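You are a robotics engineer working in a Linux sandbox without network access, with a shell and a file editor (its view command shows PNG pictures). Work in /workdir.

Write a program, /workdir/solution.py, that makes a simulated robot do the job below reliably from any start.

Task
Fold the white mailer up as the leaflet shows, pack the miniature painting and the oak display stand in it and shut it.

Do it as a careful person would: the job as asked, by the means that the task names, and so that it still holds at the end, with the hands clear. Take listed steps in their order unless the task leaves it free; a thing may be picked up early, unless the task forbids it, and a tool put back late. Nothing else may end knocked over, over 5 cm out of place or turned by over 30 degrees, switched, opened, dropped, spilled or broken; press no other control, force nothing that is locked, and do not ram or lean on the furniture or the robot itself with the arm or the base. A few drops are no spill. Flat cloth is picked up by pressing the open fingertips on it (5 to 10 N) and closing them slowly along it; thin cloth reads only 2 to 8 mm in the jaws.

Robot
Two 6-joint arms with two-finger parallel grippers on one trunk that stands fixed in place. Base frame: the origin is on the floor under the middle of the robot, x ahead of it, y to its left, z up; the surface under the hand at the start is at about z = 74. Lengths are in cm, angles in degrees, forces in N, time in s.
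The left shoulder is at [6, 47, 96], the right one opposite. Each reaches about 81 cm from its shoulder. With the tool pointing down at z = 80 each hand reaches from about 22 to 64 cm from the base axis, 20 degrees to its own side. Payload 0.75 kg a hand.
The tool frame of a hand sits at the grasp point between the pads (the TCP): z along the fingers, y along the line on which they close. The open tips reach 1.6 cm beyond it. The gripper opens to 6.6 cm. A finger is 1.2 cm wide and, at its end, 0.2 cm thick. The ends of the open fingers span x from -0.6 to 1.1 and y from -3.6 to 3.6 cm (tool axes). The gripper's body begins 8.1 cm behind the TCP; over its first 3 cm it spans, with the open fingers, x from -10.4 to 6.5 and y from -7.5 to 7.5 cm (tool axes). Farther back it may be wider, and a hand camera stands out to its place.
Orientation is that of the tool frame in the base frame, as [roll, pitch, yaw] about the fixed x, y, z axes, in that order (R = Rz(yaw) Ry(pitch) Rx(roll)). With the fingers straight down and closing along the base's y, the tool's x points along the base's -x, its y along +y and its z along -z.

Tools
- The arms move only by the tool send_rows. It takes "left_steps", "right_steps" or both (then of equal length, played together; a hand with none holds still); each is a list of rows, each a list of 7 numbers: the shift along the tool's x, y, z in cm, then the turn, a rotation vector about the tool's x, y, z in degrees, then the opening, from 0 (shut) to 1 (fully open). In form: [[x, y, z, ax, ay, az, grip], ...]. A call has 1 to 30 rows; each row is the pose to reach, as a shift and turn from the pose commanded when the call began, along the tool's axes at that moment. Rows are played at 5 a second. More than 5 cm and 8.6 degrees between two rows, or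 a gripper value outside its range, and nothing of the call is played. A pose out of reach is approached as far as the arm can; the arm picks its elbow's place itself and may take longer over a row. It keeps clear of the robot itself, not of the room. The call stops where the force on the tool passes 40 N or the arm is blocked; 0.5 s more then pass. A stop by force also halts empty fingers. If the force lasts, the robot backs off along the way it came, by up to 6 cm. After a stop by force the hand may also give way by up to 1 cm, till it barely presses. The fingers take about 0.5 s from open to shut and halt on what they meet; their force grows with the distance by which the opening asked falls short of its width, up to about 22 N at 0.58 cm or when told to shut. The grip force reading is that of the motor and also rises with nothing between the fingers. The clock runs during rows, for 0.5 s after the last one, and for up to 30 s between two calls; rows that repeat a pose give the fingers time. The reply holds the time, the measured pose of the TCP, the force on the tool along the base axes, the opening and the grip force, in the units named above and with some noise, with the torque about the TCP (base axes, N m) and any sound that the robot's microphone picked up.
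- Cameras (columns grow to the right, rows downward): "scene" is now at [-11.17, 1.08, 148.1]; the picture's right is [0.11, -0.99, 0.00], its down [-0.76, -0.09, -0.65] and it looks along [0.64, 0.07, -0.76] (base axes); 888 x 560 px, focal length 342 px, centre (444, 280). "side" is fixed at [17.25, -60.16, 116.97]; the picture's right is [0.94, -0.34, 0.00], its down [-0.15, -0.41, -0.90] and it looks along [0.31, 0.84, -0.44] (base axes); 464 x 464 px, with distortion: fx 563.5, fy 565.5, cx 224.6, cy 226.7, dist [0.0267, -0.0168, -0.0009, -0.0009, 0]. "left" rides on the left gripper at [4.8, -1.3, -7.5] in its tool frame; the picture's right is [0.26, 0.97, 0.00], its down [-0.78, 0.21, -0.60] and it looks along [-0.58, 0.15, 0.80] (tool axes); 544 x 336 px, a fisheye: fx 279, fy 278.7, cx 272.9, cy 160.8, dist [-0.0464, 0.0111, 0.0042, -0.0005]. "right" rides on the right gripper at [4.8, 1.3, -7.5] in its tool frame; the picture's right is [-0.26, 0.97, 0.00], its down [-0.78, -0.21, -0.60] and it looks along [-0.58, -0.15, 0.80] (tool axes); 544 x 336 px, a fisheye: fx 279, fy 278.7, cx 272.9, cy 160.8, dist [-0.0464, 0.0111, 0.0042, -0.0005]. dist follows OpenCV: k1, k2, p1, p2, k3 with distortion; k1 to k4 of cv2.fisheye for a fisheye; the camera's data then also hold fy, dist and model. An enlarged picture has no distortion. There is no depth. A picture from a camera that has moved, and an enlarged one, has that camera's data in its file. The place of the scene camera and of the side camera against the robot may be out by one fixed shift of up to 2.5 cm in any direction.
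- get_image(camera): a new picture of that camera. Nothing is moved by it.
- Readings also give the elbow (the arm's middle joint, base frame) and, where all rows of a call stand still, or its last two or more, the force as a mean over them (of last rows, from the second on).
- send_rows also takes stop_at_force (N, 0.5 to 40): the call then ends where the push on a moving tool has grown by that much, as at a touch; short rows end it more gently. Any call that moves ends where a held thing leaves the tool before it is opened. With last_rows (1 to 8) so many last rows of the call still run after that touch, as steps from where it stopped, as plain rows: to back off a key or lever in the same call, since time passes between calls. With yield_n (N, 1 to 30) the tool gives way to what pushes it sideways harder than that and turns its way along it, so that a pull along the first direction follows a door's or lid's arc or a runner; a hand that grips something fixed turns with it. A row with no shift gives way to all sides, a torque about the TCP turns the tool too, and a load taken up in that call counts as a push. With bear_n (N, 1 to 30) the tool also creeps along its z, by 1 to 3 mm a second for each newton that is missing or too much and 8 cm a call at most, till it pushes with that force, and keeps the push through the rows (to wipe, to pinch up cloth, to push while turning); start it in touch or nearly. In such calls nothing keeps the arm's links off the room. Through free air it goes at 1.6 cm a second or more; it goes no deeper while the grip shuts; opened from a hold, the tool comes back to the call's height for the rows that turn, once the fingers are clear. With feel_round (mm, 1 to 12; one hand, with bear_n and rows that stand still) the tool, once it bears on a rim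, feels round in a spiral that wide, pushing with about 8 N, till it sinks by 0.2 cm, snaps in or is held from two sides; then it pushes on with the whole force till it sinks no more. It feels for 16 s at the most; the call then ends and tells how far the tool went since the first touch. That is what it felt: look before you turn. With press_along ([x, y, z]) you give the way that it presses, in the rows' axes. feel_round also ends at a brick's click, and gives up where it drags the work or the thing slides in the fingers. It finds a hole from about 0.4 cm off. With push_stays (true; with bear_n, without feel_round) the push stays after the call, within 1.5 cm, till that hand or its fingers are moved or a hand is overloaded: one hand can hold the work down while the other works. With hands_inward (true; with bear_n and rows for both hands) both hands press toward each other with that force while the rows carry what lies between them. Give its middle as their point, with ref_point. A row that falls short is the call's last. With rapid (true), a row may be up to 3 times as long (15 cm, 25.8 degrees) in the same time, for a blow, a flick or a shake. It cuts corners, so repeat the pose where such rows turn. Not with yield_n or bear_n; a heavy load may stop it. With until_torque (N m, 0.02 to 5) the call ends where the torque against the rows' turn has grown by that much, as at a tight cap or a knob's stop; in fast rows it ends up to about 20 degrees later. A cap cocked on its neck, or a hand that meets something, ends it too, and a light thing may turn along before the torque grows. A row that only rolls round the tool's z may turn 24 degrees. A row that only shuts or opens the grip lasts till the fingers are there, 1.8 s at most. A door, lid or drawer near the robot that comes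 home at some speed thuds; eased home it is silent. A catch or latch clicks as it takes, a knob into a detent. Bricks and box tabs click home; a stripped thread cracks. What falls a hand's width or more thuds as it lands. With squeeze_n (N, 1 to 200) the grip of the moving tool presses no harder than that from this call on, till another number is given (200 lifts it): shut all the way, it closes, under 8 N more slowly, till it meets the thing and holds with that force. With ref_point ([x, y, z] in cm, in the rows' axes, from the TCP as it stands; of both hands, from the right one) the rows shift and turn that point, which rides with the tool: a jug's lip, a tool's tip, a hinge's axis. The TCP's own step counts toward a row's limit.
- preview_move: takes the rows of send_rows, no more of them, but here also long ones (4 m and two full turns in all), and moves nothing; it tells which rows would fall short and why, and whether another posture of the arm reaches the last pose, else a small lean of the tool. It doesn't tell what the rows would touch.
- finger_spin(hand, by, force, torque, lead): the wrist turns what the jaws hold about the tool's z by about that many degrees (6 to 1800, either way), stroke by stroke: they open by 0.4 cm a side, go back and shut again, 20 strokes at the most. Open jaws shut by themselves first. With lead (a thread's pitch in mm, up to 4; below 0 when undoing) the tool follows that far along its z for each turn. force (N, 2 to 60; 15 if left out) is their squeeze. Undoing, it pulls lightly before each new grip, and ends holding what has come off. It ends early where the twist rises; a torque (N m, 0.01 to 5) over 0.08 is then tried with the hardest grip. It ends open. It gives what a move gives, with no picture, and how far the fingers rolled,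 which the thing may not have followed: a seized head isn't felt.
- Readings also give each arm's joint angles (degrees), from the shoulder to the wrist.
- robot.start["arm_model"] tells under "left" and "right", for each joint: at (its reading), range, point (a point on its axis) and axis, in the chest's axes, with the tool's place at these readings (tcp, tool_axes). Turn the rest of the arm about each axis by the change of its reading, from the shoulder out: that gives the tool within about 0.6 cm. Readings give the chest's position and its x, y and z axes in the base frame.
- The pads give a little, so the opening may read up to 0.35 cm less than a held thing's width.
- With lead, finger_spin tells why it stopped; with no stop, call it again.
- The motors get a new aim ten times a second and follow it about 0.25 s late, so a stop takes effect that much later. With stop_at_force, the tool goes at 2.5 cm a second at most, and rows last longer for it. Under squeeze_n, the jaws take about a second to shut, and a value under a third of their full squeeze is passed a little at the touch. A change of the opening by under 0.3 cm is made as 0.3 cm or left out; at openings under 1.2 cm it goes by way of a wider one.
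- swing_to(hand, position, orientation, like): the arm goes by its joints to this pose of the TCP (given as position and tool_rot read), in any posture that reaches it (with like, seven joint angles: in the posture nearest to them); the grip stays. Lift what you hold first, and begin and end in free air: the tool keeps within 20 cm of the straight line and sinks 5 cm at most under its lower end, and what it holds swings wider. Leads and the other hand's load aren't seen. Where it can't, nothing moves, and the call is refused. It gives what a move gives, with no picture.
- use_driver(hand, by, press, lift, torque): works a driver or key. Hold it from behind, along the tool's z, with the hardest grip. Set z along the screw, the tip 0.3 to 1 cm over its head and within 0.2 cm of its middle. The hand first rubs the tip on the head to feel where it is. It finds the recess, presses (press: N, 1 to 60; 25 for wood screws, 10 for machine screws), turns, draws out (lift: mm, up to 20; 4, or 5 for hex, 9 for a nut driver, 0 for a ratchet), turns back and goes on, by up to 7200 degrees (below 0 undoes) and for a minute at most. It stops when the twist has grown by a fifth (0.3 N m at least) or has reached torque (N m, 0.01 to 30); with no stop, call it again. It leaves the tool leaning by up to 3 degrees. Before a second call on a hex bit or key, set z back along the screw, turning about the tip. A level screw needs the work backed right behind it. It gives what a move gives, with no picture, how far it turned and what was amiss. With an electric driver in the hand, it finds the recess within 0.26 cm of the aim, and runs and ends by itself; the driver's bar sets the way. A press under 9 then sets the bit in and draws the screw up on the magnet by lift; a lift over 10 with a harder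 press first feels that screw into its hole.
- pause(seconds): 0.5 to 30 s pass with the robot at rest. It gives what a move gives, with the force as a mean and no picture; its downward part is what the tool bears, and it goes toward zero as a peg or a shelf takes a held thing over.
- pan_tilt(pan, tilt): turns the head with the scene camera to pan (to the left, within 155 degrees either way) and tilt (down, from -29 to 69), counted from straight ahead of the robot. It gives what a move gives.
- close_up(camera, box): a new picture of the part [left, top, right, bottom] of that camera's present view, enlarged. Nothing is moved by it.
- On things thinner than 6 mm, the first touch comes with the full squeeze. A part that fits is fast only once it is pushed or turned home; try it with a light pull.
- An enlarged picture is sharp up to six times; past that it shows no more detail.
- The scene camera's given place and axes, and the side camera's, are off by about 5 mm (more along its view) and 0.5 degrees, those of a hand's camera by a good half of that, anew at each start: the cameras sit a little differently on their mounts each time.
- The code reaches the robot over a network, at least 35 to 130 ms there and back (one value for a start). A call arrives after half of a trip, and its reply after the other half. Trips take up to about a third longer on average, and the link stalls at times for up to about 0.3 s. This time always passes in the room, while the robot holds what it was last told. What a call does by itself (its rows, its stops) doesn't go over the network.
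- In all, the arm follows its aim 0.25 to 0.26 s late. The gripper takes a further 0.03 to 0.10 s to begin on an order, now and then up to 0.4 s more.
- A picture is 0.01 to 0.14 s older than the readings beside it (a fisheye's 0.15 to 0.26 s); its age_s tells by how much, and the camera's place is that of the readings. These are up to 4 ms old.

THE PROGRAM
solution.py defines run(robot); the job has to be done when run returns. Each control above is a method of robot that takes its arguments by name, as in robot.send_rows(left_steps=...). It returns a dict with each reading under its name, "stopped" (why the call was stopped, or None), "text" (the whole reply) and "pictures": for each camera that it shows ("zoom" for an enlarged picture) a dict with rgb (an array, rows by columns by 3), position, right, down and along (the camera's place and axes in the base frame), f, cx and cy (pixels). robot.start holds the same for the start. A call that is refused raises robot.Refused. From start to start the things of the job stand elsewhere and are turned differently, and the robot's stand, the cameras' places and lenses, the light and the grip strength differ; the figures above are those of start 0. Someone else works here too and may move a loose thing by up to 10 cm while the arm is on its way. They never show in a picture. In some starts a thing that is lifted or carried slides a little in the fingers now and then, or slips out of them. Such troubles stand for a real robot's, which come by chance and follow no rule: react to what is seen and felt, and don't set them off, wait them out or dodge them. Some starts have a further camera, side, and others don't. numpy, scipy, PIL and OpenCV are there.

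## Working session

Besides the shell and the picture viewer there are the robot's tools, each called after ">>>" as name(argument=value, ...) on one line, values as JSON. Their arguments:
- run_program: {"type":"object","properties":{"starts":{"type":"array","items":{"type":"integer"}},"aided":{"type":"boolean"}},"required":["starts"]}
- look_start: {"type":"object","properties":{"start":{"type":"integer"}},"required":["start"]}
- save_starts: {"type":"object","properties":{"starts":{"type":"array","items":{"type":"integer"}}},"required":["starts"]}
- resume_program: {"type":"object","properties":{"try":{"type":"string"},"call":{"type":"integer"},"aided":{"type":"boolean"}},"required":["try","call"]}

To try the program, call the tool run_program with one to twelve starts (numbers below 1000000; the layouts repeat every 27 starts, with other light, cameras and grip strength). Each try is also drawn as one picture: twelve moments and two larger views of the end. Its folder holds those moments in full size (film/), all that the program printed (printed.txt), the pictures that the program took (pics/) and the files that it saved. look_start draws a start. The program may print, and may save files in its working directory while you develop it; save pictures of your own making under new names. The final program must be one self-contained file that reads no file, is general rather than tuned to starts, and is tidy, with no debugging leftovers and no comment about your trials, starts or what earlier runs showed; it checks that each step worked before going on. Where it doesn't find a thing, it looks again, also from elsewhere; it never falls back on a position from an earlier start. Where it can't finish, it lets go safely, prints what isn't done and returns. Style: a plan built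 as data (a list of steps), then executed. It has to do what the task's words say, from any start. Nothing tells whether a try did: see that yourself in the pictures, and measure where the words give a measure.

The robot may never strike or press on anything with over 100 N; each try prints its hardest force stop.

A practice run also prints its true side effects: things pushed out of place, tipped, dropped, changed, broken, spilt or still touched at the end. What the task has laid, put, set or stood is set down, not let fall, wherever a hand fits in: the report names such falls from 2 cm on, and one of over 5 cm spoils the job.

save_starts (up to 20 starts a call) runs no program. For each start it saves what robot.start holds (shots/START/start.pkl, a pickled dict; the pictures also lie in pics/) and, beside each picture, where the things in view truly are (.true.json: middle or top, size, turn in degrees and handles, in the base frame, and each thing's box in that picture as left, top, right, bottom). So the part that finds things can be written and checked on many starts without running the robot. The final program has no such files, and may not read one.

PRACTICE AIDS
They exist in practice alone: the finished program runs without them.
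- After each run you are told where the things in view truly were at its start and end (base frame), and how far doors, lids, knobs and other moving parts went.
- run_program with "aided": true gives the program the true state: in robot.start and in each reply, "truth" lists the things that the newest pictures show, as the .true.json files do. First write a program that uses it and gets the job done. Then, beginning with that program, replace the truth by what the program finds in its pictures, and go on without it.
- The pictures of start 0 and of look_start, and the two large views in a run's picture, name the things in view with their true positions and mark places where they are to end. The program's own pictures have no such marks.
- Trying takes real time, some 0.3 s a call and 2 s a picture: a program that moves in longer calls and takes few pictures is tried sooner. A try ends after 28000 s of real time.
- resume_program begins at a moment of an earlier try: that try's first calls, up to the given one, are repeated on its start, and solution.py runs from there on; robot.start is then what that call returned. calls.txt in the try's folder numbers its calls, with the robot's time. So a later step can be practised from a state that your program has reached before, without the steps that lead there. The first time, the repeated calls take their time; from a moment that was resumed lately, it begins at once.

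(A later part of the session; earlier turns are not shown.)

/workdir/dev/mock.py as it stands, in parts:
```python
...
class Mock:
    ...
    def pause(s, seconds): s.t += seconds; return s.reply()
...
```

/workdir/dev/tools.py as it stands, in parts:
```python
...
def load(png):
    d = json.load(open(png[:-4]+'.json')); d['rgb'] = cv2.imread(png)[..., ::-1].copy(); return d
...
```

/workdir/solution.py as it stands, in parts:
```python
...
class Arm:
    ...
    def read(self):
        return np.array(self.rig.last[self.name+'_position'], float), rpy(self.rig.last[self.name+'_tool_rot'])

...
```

```bash
cd /workdir && cat dev/vis.py
```

```text
# ---------------------------------------------------------------- the mailer's shape
THICK = 0.3


def _panels():
    """name: (parent, point on the crease, way out from the crease, cut edges), all in the flat blank's frame."""
    def arc(cx, cy, r, a, b, n=5):
        return [(cx+r*cosd(t), cy+r*sind(t)) for t in np.linspace(a, b, n)]
    ear = [(8.97, 5.95), (13.75, 5.95), (14.1, 6.3), (14.1, 9.75), (11.6, 11.2), (8.97, 11.37)]
    inner = [(15.92, 5.4), (21.4, 5.07), (21.4, 4.05), (21.7, 3.95), (21.7, 2.0), (21.4, 1.9)]
    tuck = [(7.7, 22.5), *arc(5.6, 25.7, 2.1, 0, 90)]
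    out = {
        'floor': (None, (0, 0), (0, 0), [[(-9.32, -5.65)], [(9.32, -5.65)], [(9.32, 5.65)], [(-9.32, 5.65)]]),
        'front': ('floor', (0, -5.65), (0, -1), [[(8.97, -5.65)], [(8.97, -11.55), *arc(0, -11.55, 1.25, 0, 180), (-8.97, -11.55)], [(-8.97, -5.65)]]),
        'back': ('floor', (0, 5.65), (0, 1), [[(8.97, 5.65)], [(8.97, 11.55)], [(-8.97, 11.55)], [(-8.97, 5.65)]]),
        'lid': ('back', (0, 11.55), (0, 1), [[(8.18, 11.55)], [(8.18, 22.5)], [(-8.18, 22.5)], [(-8.18, 11.55)]]),
        'tuck': ('lid', (0, 22.5), (0, 1), [tuck+[(-x, y) for x, y in tuck[::-1]]])}
    for side, s in (('left', -1), ('right', 1)):
        def put(name, parent, x, cuts):
            out[f'{side} {name}'] = (parent, (s*x, 0), (s, 0), [[(s*a, b) for a, b in cut] for cut in cuts])
        put('front ear', 'front', 8.99, [[(x, -y) for x, y in ear]])
        put('back ear', 'back', 8.99, [ear])
        put('outer', 'floor', 9.32, [[(9.32, 5.8), (15.22, 5.8)], [(15.22, -5.8), (9.32, -5.8)]])
        put('top', f'{side} outer', 15.22, [[(15.22, 5.4), (15.92, 5.4)], [(15.92, -5.4), (15.22, -5.4)]])
        put('inner', f'{side} top', 15.92, [inner+[(x, -y) for x, y in inner[::-1]]])
        put('wing', 'lid', 8.18, [[(8.18, 11.85), (9, 12), (10, 12.45), (11, 13.35), (12, 14.7), (13.1, 16.4), (13.1, 20.1), (8.18, 21.82)]])
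    return out


PANELS = _panels()
OUTLINES = {name: np.array([p for cut in cuts for p in cut], float) for name, (_, _, _, cuts) in PANELS.items()}


def _rim(name, spacing=0.5):
    """Points along a panel's cut edges, and the way out of the panel at each."""
    x, y = OUTLINES[name].T
    sense = np.sign(np.sum(x*np.roll(y, -1)-y*np.roll(x, -1)))
    rim = []
    for cut in PANELS[name][3]:
        for a, b in zip(np.array(cut[:-1]), np.array(cut[1:])):
            n = int(round(np.linalg.norm(b-a)/spacing)); d = unit(b-a)
            rim += [(*(a+(b-a)*(i+0.5)/n), sense*d[1], -sense*d[0]) for i in range(n)]
    return np.array(rim).reshape(-1, 4)


RIMS = {name: _rim(name) for name in PANELS}


def placed(state):
    """Rotation and origin of every panel, for a state with x, y, yaw and the creases' angles."""
    out = {'floor': (rot('z', state['yaw']), np.array([state['x'], state['y'], TABLE+THICK/2]))}
    for name, (parent, at, way, _) in PANELS.items():
        if parent:
            R, p = out[parent]; at = np.array([*at, 0.]); a = state.get(name, 0.)
            K = np.array([[0, 0, -way[0]], [0, 0, -way[1]], [way[0], way[1], 0]])
            fold = np.eye(3)+sind(a)*K+(1-cosd(a))*K@K
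            out[name] = (R@fold, p+R@(at-fold@at))
    return out


# ---------------------------------------------------------------- cameras
class View:
    """A picture, with its camera turned about pivot and shifted from the place that is given for it."""

    def __init__(self, picture, pivot=np.zeros(3), shift=np.zeros(3), R=np.eye(3)):
        self.rgb = np.asarray(picture['rgb'])[..., :3].astype(np.uint8)
        self.pivot = pivot+shift
        self.at = self.pivot+R@(np.array(picture['position'], float)-pivot)
        self.axes = R@Rot.from_matrix(np.column_stack([picture[k] for k in ('right', 'down', 'along')])).as_matrix()
        self.f = np.array([picture['f'], picture.get('fy') or picture['f']], float)
        self.centre = np.array([picture['cx'], picture['cy']], float)
        self.dist = picture.get('dist'); self.fisheye = 'fish' in str(picture.get('model'))

    def pixels(self, points, state={}):
        at, axes = self.pose(state)
        v = (np.asarray(points, float)-at)@axes
        if self.fisheye:
            r = np.hypot(v[..., 0], v[..., 1])+1e-9; t = np.arctan2(r, v[..., 2])
            scale = t*(1+sum(k*t**(2*i+2) for i, k in enumerate(self.dist)))/r
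        else:
            scale = 1/np.maximum(v[..., 2], 1e-3)
        return v[..., :2]*scale[..., None]*self.f+self.centre

    def pose(self, state):
        shift = np.array([state.get('cam '+k, 0.) for k in 'xyz']); twist = np.array([state.get('cam r'+k, 0.) for k in 'xyz'])
        R = turn(twist)
        return self.pivot+shift+R@(self.at-self.pivot), R@self.axes

    def sample(self, image, px):
        return cv2.remap(image, px[..., 0].astype(np.float32)-HALF, px[..., 1].astype(np.float32)-HALF, cv2.INTER_LINEAR, borderMode=cv2.BORDER_REPLICATE)

    def inside(self, px, margin=3):
        return np.all((px > margin) & (px < np.array(self.rgb.shape[1::-1])-margin), axis=-1)


HALF = 0.5


def over(name, points):
    """Which points, given in a panel's own frame, lie over it."""
    poly = OUTLINES[name]; nxt = np.roll(poly, -1, 0); dy = nxt[:, 1]-poly[:, 1]; x, y = points[:, :1], points[:, 1:2]
    crossing = ((poly[:, 1] > y) != (nxt[:, 1] > y)) & (x < poly[:, 0]+(y-poly[:, 1])*(nxt[:, 0]-poly[:, 0])/np.where(dy, dy, 1))
    return crossing.sum(1) % 2 == 1


def hidden(points, eye, panels, own):
    """Which points another panel hides from the eye."""
    out = np.zeros(len(points), bool)
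    for name, (R, p) in panels.items():
        a = (eye-p)@R; b = (points-p)@R
        t = a[2]/(a[2]-b[:, 2]+1e-9)
        out |= over(name, a+t[:, None]*(b-a)) & (t > 0) & (t < 1) & (np.abs(b[:, 2]) > THICK) & (own != name)
    return out


def snap(view, light, edges, state, spread, reaches, floor):
    """Moves the values named in spread (their likely errors) till a shape's edges lie on those in the picture.

    edges(state, sight) gives points on the edges, the way out of the shape and along the edge at each, and, if sight
    is set, which of them show. The shape is lighter than floor in the picture light, and its surround darker."""
    keys = list(spread); sigma = np.array([spread[k] for k in keys]); first = np.array([state.get(k, 0.) for k in keys]); value = first.copy()

    def at(values):
        return {**state, **dict(zip(keys, values))}

    def seen(values):
        return view.pixels(edges(at(values), False)[0], at(values))
    for reach in reaches:
        now = at(value); points, out, along, shown = edges(now, True); px = seen(value)
        tangent = view.pixels(points+0.1*along, now)-px; normal = tangent[:, ::-1]*[1, -1]; normal /= np.linalg.norm(normal, axis=1, keepdims=True)+1e-9
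        widen = np.sum((view.pixels(points+0.1*out, now)-px)*normal, 1)/0.1; normal *= np.sign(widen)[:, None]
        scale = view.f[0]/np.linalg.norm(points-view.pose(now)[0], axis=1)
        steps = np.linspace(-1, 1, 41)*np.maximum(reach*scale, 3)[:, None]
        line = px[:, None]+steps[..., None]*normal[:, None]
        gap = np.maximum(1.2, 0.03*scale)[:, None, None]*normal[:, None]
        before = sum(view.sample(light, line-gap+k*tangent[:, None]) for k in (-1.5, 0, 1.5))/3
        after = sum(view.sample(light, line+gap+k*tangent[:, None]) for k in (-1.5, 0, 1.5))/3
        drop = (before-after)/(before+20)*(before > floor)
        best = np.argmax(drop*(1-0.3*np.linspace(-1, 1, 41)**2), 1); rows = np.arange(len(px))
        weight = np.clip(drop-0.7*drop[rows, best][:, None], 0, None)*(np.abs(np.arange(41)-best[:, None]) <= 6)+1e-12
        shown = shown & view.inside(px) & (np.abs(widen) > 0.12*scale)
        good = shown & (drop[rows, best] > 0.12) & (best > 0) & (best < 40)
        target = px+((weight*steps).sum(1)/weight.sum(1))[:, None]*normal

        def misses(values):
            return (np.sum((seen(values)-target)*normal, 1)/scale)[good]
        miss = misses(value); step = np.zeros(len(keys))
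        slope = np.column_stack([(misses(value+d)-miss)/0.01 for d in np.diag(sigma*0.01)])
        for tol in reach*np.array([0.5, 0.3, 0.2, 0.2, 0.2]):
            w = 1/(1+((miss+slope@step)/tol)**2)**2/(3*tol)**2
            firmness = slope.T@(slope*w[:, None])+np.eye(len(keys))
            step = -np.linalg.solve(firmness, slope.T@(w*miss)+(value-first)/sigma)
        value = value+step*sigma
    on = np.zeros(len(px), bool); on[good] = np.abs(misses(value)) < 0.08
    doubt = np.linalg.inv(firmness)*np.outer(sigma, sigma)
    return dict(state=at(value), doubt=doubt, error=dict(zip(keys, np.sqrt(np.diag(doubt)))), px=seen(value), on=on, vis=shown)


def fit(view, state, spread, reaches=(1.0, 0.5, 0.25, 0.12), use=None):
    """Lays the mailer's cut edges on those in the picture."""
    names = [n for n in (use or PANELS) if len(RIMS[n])]
    own = np.concatenate([[n]*len(RIMS[n]) for n in names]); face = {}

    def edges(now, sight):
        panels = placed(now); eye = view.pose(now)[0]
        if sight:
            face.update({n: np.sign((eye-panels[n][1])@panels[n][0][:, 2])*THICK/2 for n in names})
        points = np.concatenate([RIMS[n][:, :2]@panels[n][0].T[:2]+face[n]*panels[n][0][:, 2]+panels[n][1] for n in names])
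        if not sight:
            return (points,)
        out = np.concatenate([RIMS[n][:, 2:]@panels[n][0].T[:2] for n in names])
        along = np.concatenate([RIMS[n][:, :1:-1]*[1, -1]@panels[n][0].T[:2] for n in names])
        return points, out, along, ~hidden(points, eye, panels, own)
    light = cv2.GaussianBlur(view.rgb[..., [0, 2]].min(2).astype(np.float32), (0, 0), 0.8)
    result = snap(view, light, edges, state, spread, reaches, 70)
    result.update(found={n: int(result['on'][own == n].sum()) for n in names}, shown={n: int(result['vis'][own == n].sum()) for n in names})
    return result


FINGER = dict(near=0.85, far=-0.19, end=1.62, thick=0.08, flank=0.32, recess=0.08, ridge=0.19, back=0.47)


def fit_fingers(view, tcp, R, gap, spread={}):
    """How far the hand camera sits from its given place, in base axes, by the outline of the fingertips."""
    def edges(now, sight):
        points, out, along = [], [], []
        for s in (-1, 1):
            near = np.array([now['near'], s*gap/2, now['end']]); far = np.array([now['far'], s*gap/2, now['end']])
            for a, b, way, n in ((near+0.2*(far-near), far+0.2*(near-far), [0, 0, 1], 8),
                                 (far+0.3*np.array([-now['flank'], s*now['recess'], -1]), far+2.2*np.array([-now['flank'], s*now['recess'], -1]), [-1, -s, 0], 12),
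                                 (near+[0, s*now['thick'], 0]+0.3*np.array([now['ridge'], s*now['back'], -1]), near+[0, s*now['thick'], 0]+2.2*np.array([now['ridge'], s*now['back'], -1]), [1, s, 0], 12)):
                points += list(np.linspace(a, b, n)); out += [unit(way)]*n; along += [unit(b-a)]*n
        return np.array(points)@R.T+tcp, np.array(out)@R.T, np.array(along)@R.T, True
    dark = 255-cv2.GaussianBlur(np.minimum(view.rgb.max(2), 125).astype(np.float32), (0, 0), 0.8)*2
    shape = np.array(edges(FINGER, True)[:2]); inner, outer = shape[0]-0.12*shape[1], shape[0]+0.12*shape[1]
    grid = np.stack(np.meshgrid(*[np.arange(-0.7, 0.71, 0.07)]*3), -1).reshape(-1, 1, 3)
    contrast = np.minimum(view.sample(dark, view.pixels(inner-grid))-view.sample(dark, view.pixels(outer-grid)), 60).mean(1)
    guess = dict(zip(('cam x', 'cam y', 'cam z'), grid[np.argmax(contrast), 0]))
    return snap(view, dark, edges, {**FINGER, **guess}, spread or dict.fromkeys(guess, 0.3), (0.25, 0.12, 0.08), 80)
```

```bash
cd /workdir && cat dev/job.py
```

```text
# ---------------------------------------------------------------- the job
CAMERA = [f'cam {k}' for k in ('x', 'y', 'z', 'rx', 'ry', 'rz')]
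PLACE = ('x', 'y', 'yaw')
SIDE = {'left': -1, 'right': 1}
OTHER = {'left': 'right', 'right': 'left'}
X, Y = np.eye(3)[:2]
HINGE, WALL = 5.65, 5.9
SPRING = 0.015                                                        # N cm per degree, for each cm of a crease
LENGTH = {name: np.ptp(OUTLINES[name]@np.abs(out[::-1])) for name, (_, _, out, _) in PANELS.items()}


def lean(to_x, to_y, x):
    """Tool axes for a hand whose wrist leans by these angles toward the mailer's X and Y."""
    return frame([-np.tan(np.radians(to_x)), -np.tan(np.radians(to_y)), -1], x)


class Eyes(Rig):
    """Learns the mailer's place and the errors of arms and cameras from every picture, by a Kalman filter."""
    PARTS = {'left': slice(3, 15), 'right': slice(15, 27), 'scene': slice(27, 33)}
    PIVOT = np.array([35, 5, TABLE])

    def __init__(self, robot):
        super().__init__(robot)
        self.state = {}
        self.scene = robot.start['pictures']['scene']
        self.mounts = {camera: np.zeros(6) for camera in self.PARTS}
        self.doubt = np.diag(np.array([2, 2, 2]+[0.8, 0.8, 0.8, 2.5, 0.8, 3, 0.08, 0.08, 0.1, 0.35, 0.35, 0.35]*2+[1.3, 1.3, 2, 0.6, 0.6, 0.6])**2)

    @property
    def axes(self):
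        return rot('z', self.state['yaw'])

    @property
    def origin(self):
        return np.array([self.state['x'], self.state['y'], TABLE])

    def disturbed(self, moved, turned):
        self.doubt[:3, :3] += np.diag([moved, moved, turned])**2

    def find_mounts(self):
        for hand, arm in self.arms.items():
            p, R = arm.read()
            found = fit_fingers(View(self.robot.get_image(camera=hand)['pictures'][hand]), p, R, arm.gap)
            self.mounts[hand][:3] = R.T@[found['state'][k] for k in CAMERA[:3]]

    def close_up(self, at, half):
        u, v = View(self.scene).pixels(at); wide = half*self.scene['f']/np.linalg.norm(at-self.scene['position'])
        return self.robot.close_up(camera='scene', box=[int(u-wide), int(v-0.63*wide), int(u+wide), int(v+0.63*wide)])['pictures']['zoom']

    def view(self, camera, picture):
        """The picture as from the camera's true place, and how that place depends on the filter's values."""
        slope = np.zeros((6, len(self.doubt))); mount = self.mounts[camera]
        if camera == 'scene':
            view = View(picture, self.PIVOT, mount[:3], turn(mount[3:])); slope[:, self.PARTS[camera]] = np.eye(6)
        else:
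            arm = self.arms[camera]; p0, R0 = arm.read(); p, R, points, axes = chain(camera, arm.joints()+arm.offset)
            view = View(picture, p0+R0@TIP, p-p0+(R-R0)@TIP+R@mount[:3], R@turn(mount[3:])@R0.T)
            slope[:, self.PARTS[camera]] = np.block([[np.radians(np.cross(axes, view.pivot-points)).T, R, 0*R], [axes.T, 0*R, R]])
        slope[0, 0] = slope[1, 1] = slope[5, 2] = -1; slope[:3, 2] = np.radians(np.cross(view.pivot-self.origin, UP))
        return view, slope

    def look(self, camera, **creases):
        """Finds the mailer in a new picture; creases names the angles to be measured, and how far each may be off."""
        picture = self.close_up(self.origin+self.axes@[0, 5, 3], 33) if camera == 'scene' else self.robot.get_image(camera=camera)['pictures'][camera]
        view, slope = self.view(camera, picture)
        moved, _, turned = np.sqrt(np.diag(self.doubt)[:3]); before = np.array([self.state[k] for k in PLACE])
        if moved > 0.6:
            self.state = fit(view, self.state, dict(x=moved, y=moved, yaw=turned), (3, 2, 1.5, 1))['state']; view, slope = self.view(camera, picture)
        expected = slope@self.doubt@slope.T+np.diag([0.02]*3+[0.03]*3 if camera == 'scene' else [0.07]*3+[0.18]*3)**2
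        spread = np.minimum(2*np.sqrt(np.diag(expected)), [1.5]*3+[4]*3)
        found = fit(view, self.state, {**dict(zip(CAMERA, spread)), **creases}, (2, 1.4)*bool(spread[3:5].max() > 2)+(1., 0.5, 0.25, 0.12))
        error = np.array([found['state'].pop(k) for k in CAMERA]); self.state = found['state']
        gain = self.doubt@slope.T@np.linalg.inv(expected+found['doubt'][:6, :6]); change = gain@(error+slope[:, :3]@([self.state[k] for k in PLACE]-before))
        self.doubt = self.doubt-gain@slope@self.doubt
        self.state.update(zip(PLACE, before+change[:3]))
        for name, part in self.PARTS.items():
            self.mounts[name] += change[part][-6:]
        for hand, arm in self.arms.items():
            arm.offset = arm.offset+change[self.PARTS[hand]][:6]
        seen(self, camera, error, creases, found)
        return found


class Job(Eyes):
    def aim(self, at, R, gap=OPEN, side=0, push=0., bite=0.):
        """An aim given in the mailer's frame; push is downward."""
        return Aim(self.origin+self.axes@np.array(at, float), self.axes@R, gap, side, -push*UP, bite)

    def act(self, ways, **options):
        stopped = self.move(ways, **options)
        if stopped:
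            raise Failed(stopped)

    def rise(self, *hands, height=14.):
        ways = {}
        for hand in hands:
            aim = self.arms[hand].aim
            ways[hand] = [replace(aim, push=np.zeros(3)), replace(aim, at=np.array([*aim.at[:2], max(aim.at[2], TABLE+height)]), push=np.zeros(3))]
        self.move(ways, step=3.)

    def aside(self, *hands):
        self.travel({hand: Aim(np.array([36, -29.*SIDE[hand]+2, TABLE+19]), frame([0, 0.3*SIDE[hand], -1], [-1, -SIDE[hand], 0])) for hand in hands})

    def hold(self, hand, at, R, push=15.):
        """Presses the blank down with shut fingers."""
        self.travel({hand: self.aim([*at, 9], R, 0)})
        self.move({hand: self.aim([*at, 1.2], R, 0)}, free=True)
        self.act({hand: [self.aim([*at, THICK], R, 0), self.aim([*at, THICK], R, 0, push=push)]}, step=0.5)

    def calibrate(self):
        self.look('scene')
        for hand in HANDS:
            s = SIDE[hand]
            for ahead, forward, outward, spin in ((0, 0, 15, 0), (4, -35, 15, 50), (0, 30, 30, -50), (6, -15, 45, 0)):
                R = frame([-np.tan(np.radians(forward)), s*np.tan(np.radians(outward)), -1], rot('z', spin)@[-0.5, -s, 0])
                self.travel({hand: Aim(self.origin+[ahead, -s*10, 10], R)}); self.look(hand)
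            self.aside(hand)

    def drag(self, x, y, yaw, reach=12.5):
        def both(z, push=0.):
            return {hand: self.aim([SIDE[hand]*reach, 0, z], lean(SIDE[hand]*12, 0, SIDE[hand]*X), 0, push=push) for hand in HANDS}
        self.travel(both(3)); self.act(both(THICK), step=0.7); self.act(both(THICK, 7))
        self.state.update(x=x, y=y, yaw=yaw)
        self.act(both(THICK, 7), step=0.8, spin=3); self.act(both(THICK)); self.move(both(5)); self.disturbed(1.5, 6)

    def straddle(self, hand, name, crease, out, length, x, strokes):
        """Lifts a flap off the table: one finger stands just inside its crease, the other grips its edge, and the hand rolls."""
        arm = self.arms[hand]; out = np.array(out, float); R = frame(-UP, x); side = -int(np.sign(R[:, 1]@out)); wide = min(OPEN, length+0.8)
        axis = np.cross(out, UP); level = -np.degrees(0.32/wide)

        def at(roll, z=THICK, gap=wide, **more):
            return self.aim(np.array([*crease, z])-0.35*out, turn(roll*axis)@R, gap, side, **more)
        self.travel({hand: at(level, 7)}); self.move({hand: at(level, 3)}, free=True); self.disturbed(0.3, 1); self.look(hand, **{name: 5})
        self.move({hand: at(level, 1.2)}, step=0.7, free=True)
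        self.act({hand: at(level)}, step=0.3); rep(self, 'down', hand)
        for roll in strokes:
            angle = self.state.get(name, 0.); grip = 0.2+length*cosd(angle); push = 12 if angle < 15 else 6
            self.act({hand: at(level, push=push)})
            self.act({hand: at(level, gap=grip, bite=1.2, push=push)}, squeeze_n=10, hold=2); rep(self, 'close', hand)
            self.act({hand: [at(roll/2, gap=grip-0.1, bite=1.2, push=push), at(roll, gap=grip-0.4, bite=1.2, push=push)]}, spin=3); rep(self, 'roll', hand)
            self.state[name] = 0.48*(angle+roll-level)
            self.act({hand: [at(roll, push=3), at(level, push=3)]}); rep(self, 'back', hand)

    def lift_side(self, hand):
        s = SIDE[hand]
        self.straddle(hand, f'{hand} inner', (s*15.92, 0), s*X, 5.48, Y, [50]); self.rise(hand, height=8); self.aside(hand)

    def lift_wing(self, hand='left'):
        s = SIDE[hand]
        self.straddle(hand, f'{hand} wing', (s*8.18, 17.6), s*X, 4.92, Y, [40]); self.rise(hand, height=8)

    def lift_front(self, hand='left', along=4.):
        self.straddle(hand, 'front', (along, -HINGE), -Y, WALL, -X, [55, 52]); self.rise(hand, height=10)

    def against(self, name, angle, spot, R, gap=0., side=0, off=0., force=0., face=-1, **creases):
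        """The aim that puts a finger on a panel's outer face, the fingertip over spot, when the panel is folded to angle."""
        axes, origin = placed({**self.state, name: angle, **creases})[name]
        aim = Aim(origin+axes@[*spot, 0], self.axes@R, gap, side, -face*force*axes[:, 2])
        points = (aim.outline()-origin)@axes
        depth = np.max(-face*points[over(name, points), 2], initial=0)
        return replace(aim, at=aim.at+face*axes[:, 2]*(depth+THICK/2+off))

    def arc(self, name, keys, start, end, **more):
        """Aims that take a panel from one angle to another. keys has, for some angles, the spot to push on and the tool's axes."""
        angles = [k[0] for k in keys]; aims = []; rest = self.state.get(name, 0.); _, crease, out, _ = PANELS[name]
        for angle in np.linspace(start, end, int(abs(end-start)/6)+2):
            at = np.interp(angle, angles, range(len(keys))); i = min(int(at), len(keys)-2); (_, a, A), (_, b, B) = keys[i:i+2]
            spot = np.array(a)+(at-i)*(np.array(b)-a); R = A@turn((at-i)*rotvec(A.T@B))
            force = SPRING*LENGTH[name]*np.clip(min(angle-rest, angle/2), 0, None)/((spot-crease)@out)
            aims.append(replace(self.against(name, angle, spot, R, force=force, **more), note={name: angle}))
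        return aims

    def firm(self, hand, tolerance=0.1):
        """Pushes on till the hand is where it was aimed."""
        arm = self.arms[hand]; goal = arm.aim; way = unit(goal.push)
        for _ in range(3):
            short = (goal.at-arm.now().tip(goal.side))@way
            if short > tolerance:
                self.act({hand: replace(arm.aim, at=arm.aim.at+short*way)})
        return (goal.at-arm.now().tip(goal.side))@way

    def fold(self, hand, name, keys, angle, wait, approach, **more):
        """Over-folds a panel with a fingertip, and lets it spring back."""
        rest = self.state.get(name, 0.); path = self.arc(name, keys, rest-3, angle, **more)
        self.travel({hand: [replace(path[0], at=path[0].at+self.axes@v) for v in approach[:1]]})
        self.move({hand: [replace(path[0], at=path[0].at+self.axes@v) for v in approach[1:]]}, free=True); rep(self, 'near', hand)
        self.act({hand: path}, step=1.); rep(self, 'over', hand)
        self.firm(hand); rep(self, 'firm', hand, OTHER[hand])
        if wait:
            self.last = self.robot.pause(seconds=wait)
        self.state[name] = rest = max(rest, angle*(0.52+0.08*np.sqrt(wait/30)))
        path = self.arc(name, keys, angle, rest-12, **more)
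        self.act({hand: path}, step=1.5); rep(self, 'back', hand)
        return path[-1]

    def track(self, hand, aims):
        """Goes from aim to aim, and takes the miss at each into account for the next."""
        arm = self.arms[hand]; miss = np.zeros(3)
        for aim in aims:
            self.act({hand: replace(aim, at=aim.at+miss)}, step=0.6)
            miss += np.clip(0.7*(aim.at-arm.now().tip(aim.side)), -0.3, 0.3); rep(self, 'track', hand)

    def raise_back(self, angle=100, wait=30):
        self.hold('right', (2, -2.5), lean(12, -15, X))
        def fork(twist, back, up=0.7):
            return frame([1, -back, -up], rot('x', twist)@-Y)
        keys = [(18, (-7.3, 14), fork(5, 0)), (40, (-7.3, 13), fork(30, 0.1, 0.6)), (65, (-7.3, 12.5), fork(55, 0.15, 0.5)), (100, (-7.3, 12.4), fork(80, 0.05, 0.45))]
        R = fork(0, 0); side = -int(np.sign(R[2, 1])); hand = 'left'
        under = [self.aim([x, 14.6, z], R, OPEN, side) for x, z in ((-15, 5), (-15, 1.5), (-14, 0.7), (-12.3, 0.45), (-10.5, 0.35), (-8.9, 0.3), (-8.7, 1.5), (-7.3, 2.2))]
        self.travel({hand: under[0]}); self.look(hand); self.move({hand: under[1]}, free=True); self.track(hand, under[2:])
        self.act({hand: self.arc('back', keys, 20, 60, gap=OPEN, side=side)}, step=1.); rep(self, 'half', hand)
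        self.act({hand: self.arc('back', keys, 60, angle, gap=OPEN, side=side)}, step=1.); self.firm(hand); rep(self, 'over', hand, 'right')
        self.last = self.robot.pause(seconds=wait); self.state['back'] = 0.58*angle
        path = self.arc('back', keys, angle, 48, gap=OPEN, side=side)
        self.act({hand: path+[replace(path[-1], at=path[-1].at+self.axes@[-9, 0.5, 4])]}); rep(self, 'out', hand)
        self.rise(*HANDS); self.aside(*HANDS); self.disturbed(0.7, 3); self.look('scene', back=12, lid=8, **{'left back ear': 6, 'left wing': 8})

    def fold_back(self, angle=136, wait=30):
        self.hold('right', (2, -3), lean(5, -28, X))
        def tool(back, up):
            return frame([1, -back, -up], -UP)
        keys = [(45, (-8.1, 9.8), tool(0.55, 0.58)), (90, (-8, 10), tool(0.55, 0.6)), (140, (-7.8, 10), tool(0.55, 0.7))]
        last = self.fold('left', 'back', keys, angle, wait, [(-8, 2, 4), (-6, 2, 0.3), (0, 1, 0)])
        self.move({'left': replace(last, at=last.at+self.axes@[-9, 2, 2])}); self.rise(*HANDS); self.aside(*HANDS); self.disturbed(0.7, 3); self.state['lid'] = -18
        self.look('scene', back=8, lid=10, front=4, **{'left back ear': 8, 'left wing': 8, 'right wing': 6})

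    def fold_front(self, angle=136, wait=30):
        self.hold('left', (-5, 1.5), lean(-22, -5, [-0.4, 1, 0]))
        R = lean(15, 0, Y); keys = [(35, (5.5, -10.8), R), (80, (5.5, -10), R), (170, (5.5, -9.8), R)]
        last = self.fold('right', 'front', keys, angle, wait, [(0, -1, 6), (0, -1, 0)])
        self.move({'right': replace(last, at=last.at+self.axes@[0, -1, 0])}); self.rise(*HANDS); self.aside(*HANDS); self.disturbed(0.7, 3); self.look('scene', front=10)
```

```bash
cd /workdir && cat dev/run.py dev/dbg.py dev/e8.py dev/mk.sh dev/mock.py dev/q.py dev/sheet.py
```

```text
def run(robot):
    j = Job(robot); done = restore(j) if 'SAVED' in globals() else None
    names = [n for n, _ in STEPS]
    try:
        for name, step in STEPS[names.index(done)+1 if done else 0:]:
            print('==', name); step(j); j.last = robot.pause(seconds=0.5); mark(j, name)
            robot.get_image(camera='scene'); print('  ', brief(robot.pause(seconds=0.5)))
    except Failed as e:
        print('FAILED', e); zoom(j, j.origin+[0, 0, 4], 22)
    finally: pickle.dump(TRACE, open('trace.pkl', 'wb'))
def sync(j):
    j.robot.get_image(camera='scene'); j.state.update(true_state(j.robot.pause(seconds=0.5)))
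def begin(j):
    j.state = true_state(j.robot.start); j.state['x'] += 1; j.state['y'] -= 1; j.find_mounts()
    for h in HANDS: j.rise(h, height=20)
    j.aside(*HANDS); j.calibrate()
def park(j, hand, name, to):
    t = thing(j.robot.start, name); P = np.array([*t['centre'][:2], TABLE]); yaw = (t['yaw']+90) % 180-90; R = rot('z', yaw)@frame(-UP, [-1, 0, 0])
    j.travel({hand: Aim(P+8*UP, R)}); j.act({hand: Aim(P+0.7*UP, R)}); j.act({hand: Aim(P+0.7*UP, R, 4.2, bite=1)}, squeeze_n=12, hold=3); j.rise(hand, height=5)
    R = frame(-UP, [-1, 0, 0]); P = np.array([*to, TABLE])
    j.act({hand: [Aim(P+5*UP, R, 4.2, bite=1), Aim(P+0.7*UP, R, 4.2, bite=1)]}); j.act({hand: Aim(P+0.7*UP, R)}, hold=1); j.rise(hand)

# ---- debugging aids
import pickle
np.set_printoptions(precision=2, suppress=True, linewidth=200)
SHORT = {'left': 'L', 'right': 'R', 'front': 'f', 'back': 'b', 'ear': 'E', 'wall': '', 'outer': 'out', 'inner': 'in', 'top': 'top', 'lid': 'lid', 'wing': 'W', 'tuck': 'tuck', 'flap': ''}
def angles(reply):
    return {''.join(SHORT[w] for w in t['name'].split()[2:]): t['now'] for t in reply.get('truth', []) if 'now' in t}
def thing(reply, name):
    return next((t for t in reply.get('truth', []) if t['name'] == name), None)
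def brief(reply, lim=0.9):
    b = thing(reply, 'white mailer')
    return (f"box {b['centre'][0]},{b['centre'][1]},{b['yaw']:.0f}"+(f" tilt{b['tilt']}" if b['tilt'] else '')+' ' if b else '')+' '.join(f'{k}={v:.0f}' for k, v in sorted(angles(reply).items()) if abs(v) > lim)
def true_state(reply):
    b = thing(reply, 'white mailer'); st = dict(x=b['centre'][0], y=b['centre'][1], yaw=b['yaw'])
    for t in reply.get('truth', []):
        if 'now' in t: st[t['name'][13:].replace('wall top', 'top').replace(' wall', '').replace('lid wing', 'wing').replace(' flap', '')] = t['now']
    return st
def zoom(job, P, half):
    scene = job.robot.get_image(camera='scene')['pictures']['scene'] if not hasattr(job, '_scene') else job._scene; job._scene = scene
    d = np.array(P)-scene['position']; w = d@scene['along']
    u = scene['cx']+scene['f']*(d@scene['right'])/w; v = scene['cy']+scene['f']*(d@scene['down'])/w
    hw = half*scene['f']/w; hh = hw*560/888
    return job.robot.close_up(camera='scene', box=[int(u-hw), int(v-hh), int(u+hw), int(v+hh)])
TRACE = []
_send = Rig.send
def send(self, rows, **o):
    r = _send(self, rows, **o)
    TRACE.append(({h: a.command for h, a in self.arms.items()}, {k: v for k, v in self.last.items() if k not in ('pictures', 'text')}))
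    notes = [l for l in self.last['text'].split('\n') if not l.startswith(('left_', 'right_', 'time', 'chest', 'head', 'left joints', 'right joints')) and 'stops so far' not in l]
    if notes: print('  !', notes)
    return r
Rig.send = send
def rep(job, tag, *hands):
    out = []
    for h in hands:
        a = job.arms[h]; n = a.now(); B = job.axes
        out.append(f"{h[0]}: {B.T@(n.tip(a.aim.side)-job.origin)} miss{np.linalg.norm(n.tip(a.aim.side)-a.aim.at):.1f} gap {a.gap} g{job.last[h+'_gripper_force']:.0f} F{(B.T@a.force).round()}")
    print(tag, *out, brief(job.last))

CKPT = {}
def mark(job, name):
    CKPT[round(job.last['time'], 1)] = (name, pickle.dumps({k: v for k, v in job.__dict__.items() if k not in ('robot', 'last', 'arms', '_scene')}),
        pickle.dumps({h: {k: (v.__dict__ if k == 'aim' else v) for k, v in a.__dict__.items() if k != 'rig'} for h, a in job.arms.items()}))
    pickle.dump(CKPT, open('ckpt.pkl', 'wb'))
def restore(job):
    """Name of the step that was last done, when resumed."""
    if job.last['time'] < 0.05: return None
    t = min(SAVED, key=lambda k: abs(k-job.last['time'])); name, a, b = SAVED[t]; CKPT.update({k: v for k, v in SAVED.items() if k <= t})
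    job.__dict__.update(pickle.loads(a))
    for h, d in pickle.loads(b).items(): job.arms[h].__dict__.update({**d, 'aim': Aim(**d['aim'])})
    print('resumed after', name, t, job.last['time']); return name
def seen(job, camera, error, creases, found):
    print('look', camera, error, np.array([job.state[k] for k in ('x', 'y', 'yaw')]), ' '.join(f"{k}={job.state[k]:.0f}~{found['error'][k]:.0f}" for k in creases), f"{found['on'].sum()}/{found['vis'].sum()}")
def station(j, *to, **creases):
    j.drag(*to); j.aside(*HANDS); j.look('scene', **creases)
STEPS = [('begin', begin), ('park', lambda j: park(j, 'right', 'oak display stand', (48, -28))),
         ('drag', lambda j: station(j, 33., 1, -90)),
         ('sideL', lambda j: j.lift_side('left')), ('sideR', lambda j: j.lift_side('right')),
         ('drag2', lambda j: station(j, 33., 9, -65, **{'left inner': 10, 'right inner': 10})),
         ('wing', lambda j: j.lift_wing()),
         ('front', lambda j: (j.lift_front(), j.aside('left'), j.disturbed(0.5, 2), j.look('scene', front=10, **{'left wing': 8}))),
         ('fork', lambda j: j.raise_back()),
         ('drag3', lambda j: station(j, 36.5, 3, -90)),
         ('backover', lambda j: j.fold_back()), ('frontover', lambda j: j.fold_front()),
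         ]
#!/bin/sh
# mk.sh eN [RUN]: builds solution.py; with RUN embeds that run's checkpoints and lists their call numbers
cd /workdir; cat dev/core.py dev/vis.py dev/job.py dev/dbg.py dev/run.py dev/$1.py > solution.py
[ -n "$2" ] && python3 - $2 <<'P'
import sys,glob,pickle,base64,zlib
d=glob.glob(f'/workdir/runs/{int(sys.argv[1]):03d}_*')[0]; raw=open(d+'/ckpt.pkl','rb').read(); ck=pickle.loads(raw)
open('/workdir/solution.py','a').write(f"\nimport base64, zlib\nSAVED = pickle.loads(zlib.decompress(base64.b64decode({base64.b64encode(zlib.compress(raw))!r})))\n")
calls=[l.split() for l in open(d+'/calls.txt') if l[0].isdigit()]
print(d.split('/')[-1], '; '.join(f"{v[0]}@{min(calls,key=lambda c:abs(float(c[1])-t))[0]}" for t,v in list(ck.items())[-8:]))
P
python3 -m py_compile solution.py
"""mock.py [start] [first step]: runs solution.py on an ideal arm; prints reach, joint margins and clearances per step."""
import sys, pickle, numpy as np
G = {'__name__': 'sol'}; exec(open('/workdir/solution.py').read(), G); G.pop('SAVED', None); globals().update({k: v for k, v in G.items() if not k.startswith('__')})
def boxpts(x, y, b, d=1.0):
    g = np.stack(np.meshgrid(*[np.linspace(u, v, max(2, int(abs(v-u)/d)+1)) for u, v in (x, y, b)]), -1).reshape(-1, 3); g[:, 2] = 1.62-g[:, 2]; return g
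def body(h, gap):
    f = []
    for b in np.arange(2., 8.9, 0.5):
        c = min(b, 5.7)
        for s in (-1, 1): f += [(x, s*(gap/2+y), 1.62-b) for x in np.linspace(-0.19-0.32*c, 0.85+0.19*c, 4) for y in (0.08*c, 0.1+0.45*c)]
    return dict(finger=np.array(f), rail=boxpts((-3.2, 3.2), (-7.5, 7.5), (8.8, 11.8)), d405=boxpts((-10.4, -3), (-2.5, 2.5), (11, 15.5)),
                cam=boxpts((3, 6.5), (-3, .5) if h == 'left' else (-.5, 3), (9, 11)), wrist=boxpts((-2.8, 2.8), (-2.8, 2.8), (11.8, 24), 1.4))
def panel_dist(P, state, names, pl):
    best = (99, names[0])
    for n, (R, p) in pl.items():
        if n not in names: continue
        b = (P-p)@R; poly = OUTLINES[n].astype(np.float32); dd = np.hypot(b[:, 2], np.linalg.norm(np.maximum(0, np.maximum(poly.min(0)-b[:, :2], b[:, :2]-poly.max(0))), axis=1)); near = np.argsort(dd)[:12]; near = near[dd[near] < 2]
        for v in b[near]:
            d = np.hypot(max(0, -cv2.pointPolygonTest(poly, (float(v[0]), float(v[1])), True)), v[2])-0.15
            if d < best[0]: best = (d, n)
    return best
class Mock:
    Refused = Exception
    def __init__(s, st):
        s.start = st; s.t = 0; s.pose = {h: (np.array(st[h+'_position']), rpy(st[h+'_tool_rot'])) for h in HANDS}; s.gap = dict.fromkeys(HANDS, 6.6)
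        s.q = {h: np.delete(np.array(st[h+'_joint angles'], float), 2) for h in HANDS}; s.worst = {}; s.job = None
    def reply(s):
        r = dict(time=s.t, stopped=None, text='', pictures={})
        for h in HANDS:
            r.update({h+'_position': s.pose[h][0], h+'_tool_rot': Rot.from_matrix(s.pose[h][1]).as_euler('xyz', degrees=True), h+'_finger_gap': s.gap[h], h+'_joint angles': np.insert(s.q[h], 2, 0), h+'_contact_force': [0, 0, 0], h+'_gripper_force': 0})
        return r
    def note(s, key, v, what=''):
        if v < s.worst.get(key, (1e9,))[0]: s.worst[key] = (v, f'{what}@{s.job.axes.T@(s.pose[s.h][0]+s.pose[s.h][1]@TIP-s.job.origin).round(0)}'.replace(' ', '') if 0 else f'{what}@'+','.join(f'{c:.0f}' for c in s.job.axes.T@(s.pose[s.h][0]+s.pose[s.h][1]@TIP-s.job.origin)))
    def check(s, hands):
        pl = placed(s.job.state); hands = HANDS
        pts = {h: {k: v@s.pose[h][1].T+s.pose[h][0] for k, v in body(h, s.gap[h]).items()} for h in HANDS}
        for h in HANDS:
            j = chain(h, s.q[h])[2]; line = np.concatenate([np.linspace(j[1], j[2], 12), np.linspace(j[2], j[3], 14)])
            pts[h]['arm'] = (line[:, None]+3.5*np.array([[1, 0, 0], [-1, 0, 0], [0, 1, 0], [0, -1, 0], [0, 0, 1], [0, 0, -1]])).reshape(-1, 3)[24:]
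        for h in hands:
            s.h = h; q = s.q[h]; m = np.minimum(q-LOW, HIGH-q); s.note(h[0]+' limit', m.min(), f'j{m.argmin()}'); s.note(h[0]+' q4', abs(q[4]))
            s.note(h[0]+' stretch', 60.6-np.linalg.norm(chain(h, q)[2][3]-SHOULDER[h]))
            for k, P in pts[h].items():
                if k != 'finger': s.note(h[0]+' table', P[:, 2].min()-74, k)
                s.note(h[0]+' plate', np.hypot(np.maximum(P[:, 0]-17, 0), np.maximum(P[:, 2]-83.3, 0)).min(), k)
                s.note(h[0]+' counter', np.hypot(np.maximum(P[:, 1]+38, 0), np.maximum(P[:, 2]-91, 0)).min(), k)
                s.note(h[0]+' leaflet', 62-P[:, 0].max(), k)
                for n in PANELS:
                    d, n = panel_dist(P, s.job.state, [n], pl); s.note(h[0]+' '+n.replace(' ', '_')+(' fcard' if k == 'finger' else ' card'), d, k)
        from scipy.spatial import cKDTree
        A, B = (np.concatenate(list(pts[h].values())) for h in HANDS); s.note('hands', cKDTree(A).query(B)[0].min())
    def send_rows(s, left_steps=None, right_steps=None, **o):
        st = {h: (r, *s.pose[h]) for h, r in (('left', left_steps), ('right', right_steps)) if r}
        n = len(next(iter(st.values()))[0])
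        for i in range(n):
            for h, (r, p, R) in st.items():
                s.pose[h] = (p+R@r[i][:3], R@turn(r[i][3:6])); s.q[h] = ik(h, *s.pose[h], s.q[h]); s.gap[h] = s.job.arms[h].aim.gap if 0 else max(r[i][6]*6.6, 0)
            keep = dict(s.job.state)
            for h in st:
                tip = s.pose[h][0]+s.pose[h][1]@TIP; a = min(NOTED[h], key=lambda a: np.linalg.norm(a.tip()-tip))
                if a.note and np.linalg.norm(a.tip()-tip) < 0.5: s.job.state.update({k: max(v, keep.get(k, 0)) if PANELS[k][0] else v for k, v in a.note.items()})
            if s.on and (i % 2 or i == n-1): s.check(list(st))
            s.job.state = keep
        s.t += n*0.2+0.5; return s.reply()
    def pause(s, seconds): s.t += seconds; return s.reply()
st = pickle.load(open(f'/workdir/shots/{sys.argv[1]}/start.pkl', 'rb'))
import json; st['truth'] = json.load(open(f'/workdir/shots/{sys.argv[1]}/pics/000_scene.true.json'))
if isinstance(st['truth'], dict): st['truth'] = next(v for v in st['truth'].values() if isinstance(v, list))
G['SAG'][:] = 0; G['LAG'][:] = 0; G['STIFF'][:] = 1e9
for k in ('rep', 'zoom', 'sync'): G[k] = lambda *a, **k: None
J = G['Job']; J.look = J.find_mounts = lambda *a, **k: None; J.disturbed = J.look; G['Rig'].send = G['_send']
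NOTED = {}; _rows = G['Arm'].rows
def rows(self, aims): NOTED[self.name] = aims; return _rows(self, aims)
G['Arm'].rows = rows
m = Mock(st); j = m.job = J(m); m.on = False; LIM = {'limit': 8, 'q4': 15, 'stretch': 4.5, 'table': 1.2, 'plate': 1.5, 'counter': 2, 'leaflet': 2, 'card': 0.9, 'fcard': 0.1, 'hands': 2.5}
MOVING = G.get('MOVING', {})
for name, step in G['STEPS']:
    m.on = m.on or len(sys.argv) < 3 or name == sys.argv[2]; m.worst = {}; m.moving = MOVING.get(name, ())
    try: step(j)
    except Failed as e:
        import traceback; print('FAILED', name, e, [f'{f.name}:{f.lineno}' for f in traceback.extract_tb(e.__traceback__)][1:-1]); break
    finally:
        if m.on: print(f'{name} t={m.t:.0f}:', '; '.join(f'{k} {v:.1f} {w}' for k, (v, w) in m.worst.items() if v < LIM[k.split()[-1]]))
"""helpers for trying poses offline: exec this, then use j (a Job on an ideal arm) and show(hand, aims)."""
import sys; sys.argv = ['', '4']
src = open('/workdir/dev/mock.py').read(); exec(src[:src.index("MOVING = ")])
def show(hand, aims, other=None):
    m.on = True; m.moving = ()
    for h, a in ([(OTHER[hand], other)] if other else []):
        m.pose[h] = (a.tip()-a.R@TIP, a.R); m.q[h] = j.arms[h].solve(a); m.gap[h] = a.gap; print('other', m.q[h].round())
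    for a in aims:
        q = j.arms[hand].solve(a); m.worst = {}; keep = dict(j.state); j.state.update(a.note or {})
        if q is not None: m.pose[hand] = (a.tip()-a.R@TIP, a.R); m.q[hand] = q; m.gap[hand] = a.gap; m.check(HANDS)
        j.state = keep
        print({k: round(v) for k, v in (a.note or {}).items()}.values().__iter__().__next__() if a.note else '', (j.axes.T@(a.at-j.origin)).round(1), None if q is None else q.round(), '; '.join(f'{k} {v:.1f} {w.split("@")[0]}' for k, (v, w) in m.worst.items() if v < LIM[k.split()[-1]]))
for h in HANDS:
    a = Aim(np.array([36, -29.*SIDE[h]+2, TABLE+19]), frame([0, 0.3*SIDE[h], -1], [-1, -SIDE[h], 0])); m.pose[h] = (a.at, a.R); m.q[h] = j.arms[h].solve(a)
"""sheet.py RUN [pattern] [cols] [width] [slice] : contact sheet of a run's pictures -> tmp/a.png"""
import sys, glob, cv2, numpy as np, os
run=glob.glob(f'/workdir/runs/{int(sys.argv[1]):03d}_*')[0]
pat=sys.argv[2] if len(sys.argv)>2 else 'zoom'
cols=int(sys.argv[3]) if len(sys.argv)>3 else 3
w=int(sys.argv[4]) if len(sys.argv)>4 else 500
fs=sorted(glob.glob(run+'/film/*.png')) if pat=='film' else sorted(f for p in pat.split(',') for f in glob.glob(f'{run}/pics/*{p}*.png') if not os.path.basename(f).startswith('000'))
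if len(sys.argv)>5:
    fs=eval('fs['+sys.argv[5]+']') if ':' in sys.argv[5] else [fs[int(i)] for i in sys.argv[5].split(',')]
ims=[]
for f in fs:
    im=cv2.resize(cv2.imread(f),(w,int(w*560/888)),interpolation=cv2.INTER_AREA)
    cv2.putText(im,os.path.basename(f)[:-4],(3,14),0,0.5,(0,0,255),1); ims.append(im)
while len(ims)%cols: ims.append(np.zeros_like(ims[0]))
cv2.imwrite('/workdir/tmp/a.png',np.vstack([np.hstack(ims[i:i+cols]) for i in range(0,len(ims),cols)]))
print(len(fs))
```

>>> resume_program(try="031_start4", call=85, aided=true)

```text
start 4: the program crashed; ended at 140 s after 0 calls; force stops 0; side effects: none; picture: runs/032_start4/film.png
truly, at the start (base frame, cm): white mailer middle [36.2, 12.9, 74.1], turned -126.0 degrees; miniature painting middle [35.5, 42.6, 74.9], turned -35.0 degrees; white mailer inside top [36.5, 12.7, 74.3], turned -126.0 degrees; oak display stand middle [43.8, -13.6, 74.8], turned -30.0 degrees; white mailer right wall top middle [27.1, 0.2, 74.1], turned to 0.0 degrees (shut 90.0, open 0.0); white mailer right outer wall middle [29.0, 2.9, 74.1], turned to -0.0 degrees (shut 90.0, open 0.0); white mailer right inner wall middle [25.2, -2.4, 74.1], turned to 0.0 degrees (shut 90.0, open 0.0); white mailer right back ear middle [36.4, -1.4, 74.1], turned to 0.0 degrees (shut 90.0, open 0.0); white mailer right front ear middle [22.6, 8.5, 74.1], turned to -0.0 degrees (shut 90.0, open 0.0); white mailer right lid wing middle [44.1, -5.5, 74.1], turned to 0.0 degrees (shut 90.0, open 0.0); white mailer back wall middle [43.2, 7.9, 74.1], turned to -0.0 degrees (shut 90.0, open 0.0); white mailer front wall middle [29.2, 17.9, 74.1], turned to 0.0 degrees (shut 90.0, open 0.0); white mailer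 lid middle [50.1, 3.0, 74.1], turned to -0.0 degrees (shut 90.0, open 0.0); white mailer left front ear middle [36.0, 27.2, 74.1], turned to -0.0 degrees (shut 90.0, open 0.0); white mailer left inner wall middle [47.2, 28.2, 74.1], turned to 0.0 degrees (shut 90.0, open 0.0); white mailer left wall top middle [45.3, 25.6, 74.1], turned to 0.0 degrees (shut 90.0, open 0.0)
truly, at the end (base frame, cm): white mailer middle [32.7, 9.2, 74.2], turned -69.0 degrees; miniature painting middle [35.5, 42.6, 74.9], turned -35.0 degrees; white mailer inside top [33.0, 9.3, 74.3], turned -69.0 degrees; oak display stand middle [48.0, -27.3, 74.8], turned 1.0 degrees; white mailer left back ear middle [36.4, 23.0, 74.2], turned to 0.0 degrees (shut 90.0, open 0.0); white mailer left inner wall middle [25.9, 26.5, 75.3], turned to 22.7 degrees (shut 90.0, open 0.0); white mailer left lid wing middle [44.9, 25.1, 74.2], turned to 0.0 degrees (shut 90.0, open 0.0); white mailer left wall top middle [27.0, 23.7, 74.2], turned to 0.1 degrees (shut 90.0, open 0.0); white mailer left outer wall middle [28.2, 20.6, 74.2], turned to -0.0 degrees (shut 90.0, open 0.0); white mailer right inner wall middle [39.4, -8.1, 75.3], turned to 22.8 degrees (shut 90.0, open 0.0); white mailer back wall middle [40.7, 12.3, 74.2], turned to -0.0 degrees (shut 90.0, open 0.0); paint rag middle [53.6, -49.8, 92.3], its own corners [[53.4, -51.4, 91.4], [46.8, -59.9, 91.1], [40.6, -44.0, 91.6], [64.3, -41.1, 91.3]], 49% lying open; white mailer lid middle [48.6, 15.4, 74.2], turned to -0.0 degrees (shut 90.0, open 0.0); white mailer left front ear middle [20.6, 16.8, 74.2], turned to 0.0 degrees (shut 90.0, open 0.0); white mailer right wall top middle [38.3, -5.3, 74.2], turned to 0.1 degrees (shut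 90.0, open 0.0); white mailer right front ear middle [28.9, -4.6, 74.2], turned to 0.0 degrees (shut 90.0, open 0.0)
truly, parts that move: white mailer right wall top turns from 90 (shut) to 0 (open) degrees: 0 at the start, -0.1 to 0.7 on the way, 0.1 at the end; white mailer right outer wall turns from 90 (shut) to 0 (open) degrees: -0 at the start, -0.1 to -0 on the way, -0 at the end; white mailer right inner wall turns from 90 (shut) to 0 (open) degrees: 0 at the start, 0 to 53.5 on the way, 22.8 at the end; white mailer right back ear turns from 90 (shut) to 0 (open) degrees: 0 at the start, 0 to 0 on the way, 0 at the end; white mailer right front ear turns from 90 (shut) to 0 (open) degrees: -0 at the start, -0 to -0 on the way, 0 at the end; white mailer right lid wing turns from 90 (shut) to 0 (open) degrees: 0 at the start, 0 to 0 on the way, 0 at the end; white mailer back wall turns from 90 (shut) to 0 (open) degrees: -0 at the start, -0 to -0 on the way, -0 at the end; white mailer front wall turns from 90 (shut) to 0 (open) degrees: 0 at the start, 0 to 0 on the way, 0 at the end
Traceback (most recent call last):
  File "solution.py", line 729, in run
    j = Job(robot); done = restore(j) if 'SAVED' in globals() else None
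  File "solution.py", line 467, in __init__
    self.scene = robot.start['pictures']['scene']
                 ~~~~~~~~~~~~~~~~~~~~~~~^^^^^^^^^
KeyError: 'scene'
```

```bash
cd /workdir && python3 - <<'P'
import re
s=open('dev/job.py').read()
s=s.replace("self.scene = robot.start['pictures']['scene']","self.scene = robot.get_image(camera='scene')['pictures']['scene']")
open('dev/job.py','w').write(s)
s=open('dev/dbg.py').read()
s=s.replace("if k not in ('robot', 'last', 'arms', '_scene')}","if k not in ('robot', 'last', 'arms', '_scene', 'scene')}")
open('dev/dbg.py','w').write(s)
s=open('dev/mock.py').read()
s=s.replace("    def pause(s, seconds)","    def get_image(s, camera): return s.start\n    def pause(s, seconds)")
open('dev/mock.py','w').write(s)
import pickle
ck=pickle.load(open('runs/031_start4/ckpt.pkl','rb'))
for k,(n,a,b) in ck.items():
    d=pickle.loads(a); d.pop('scene',None); ck[k]=(n,pickle.dumps(d),b)
pickle.dump(ck,open('tmp/ck31.pkl','wb'))
P
ls -la runs/031_start4/ckpt.pkl tmp/ck31.pkl; cp tmp/ck31.pkl runs/031_start4/ckpt.pkl; dev/mk.sh e8 31; ls -la solution.py
```

```text
-rw-r--r-- 1 agent agent 15033070 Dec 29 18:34 runs/031_start4/ckpt.pkl
-rw-r--r-- 1 agent agent   110889 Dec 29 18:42 tmp/ck31.pkl
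031_start4 drag@46; sideL@60; sideR@74; drag2@85; ear@98; front@117; fork@133; drag3@144
-rw-r--r-- 1 agent agent 128969 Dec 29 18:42 solution.py
```

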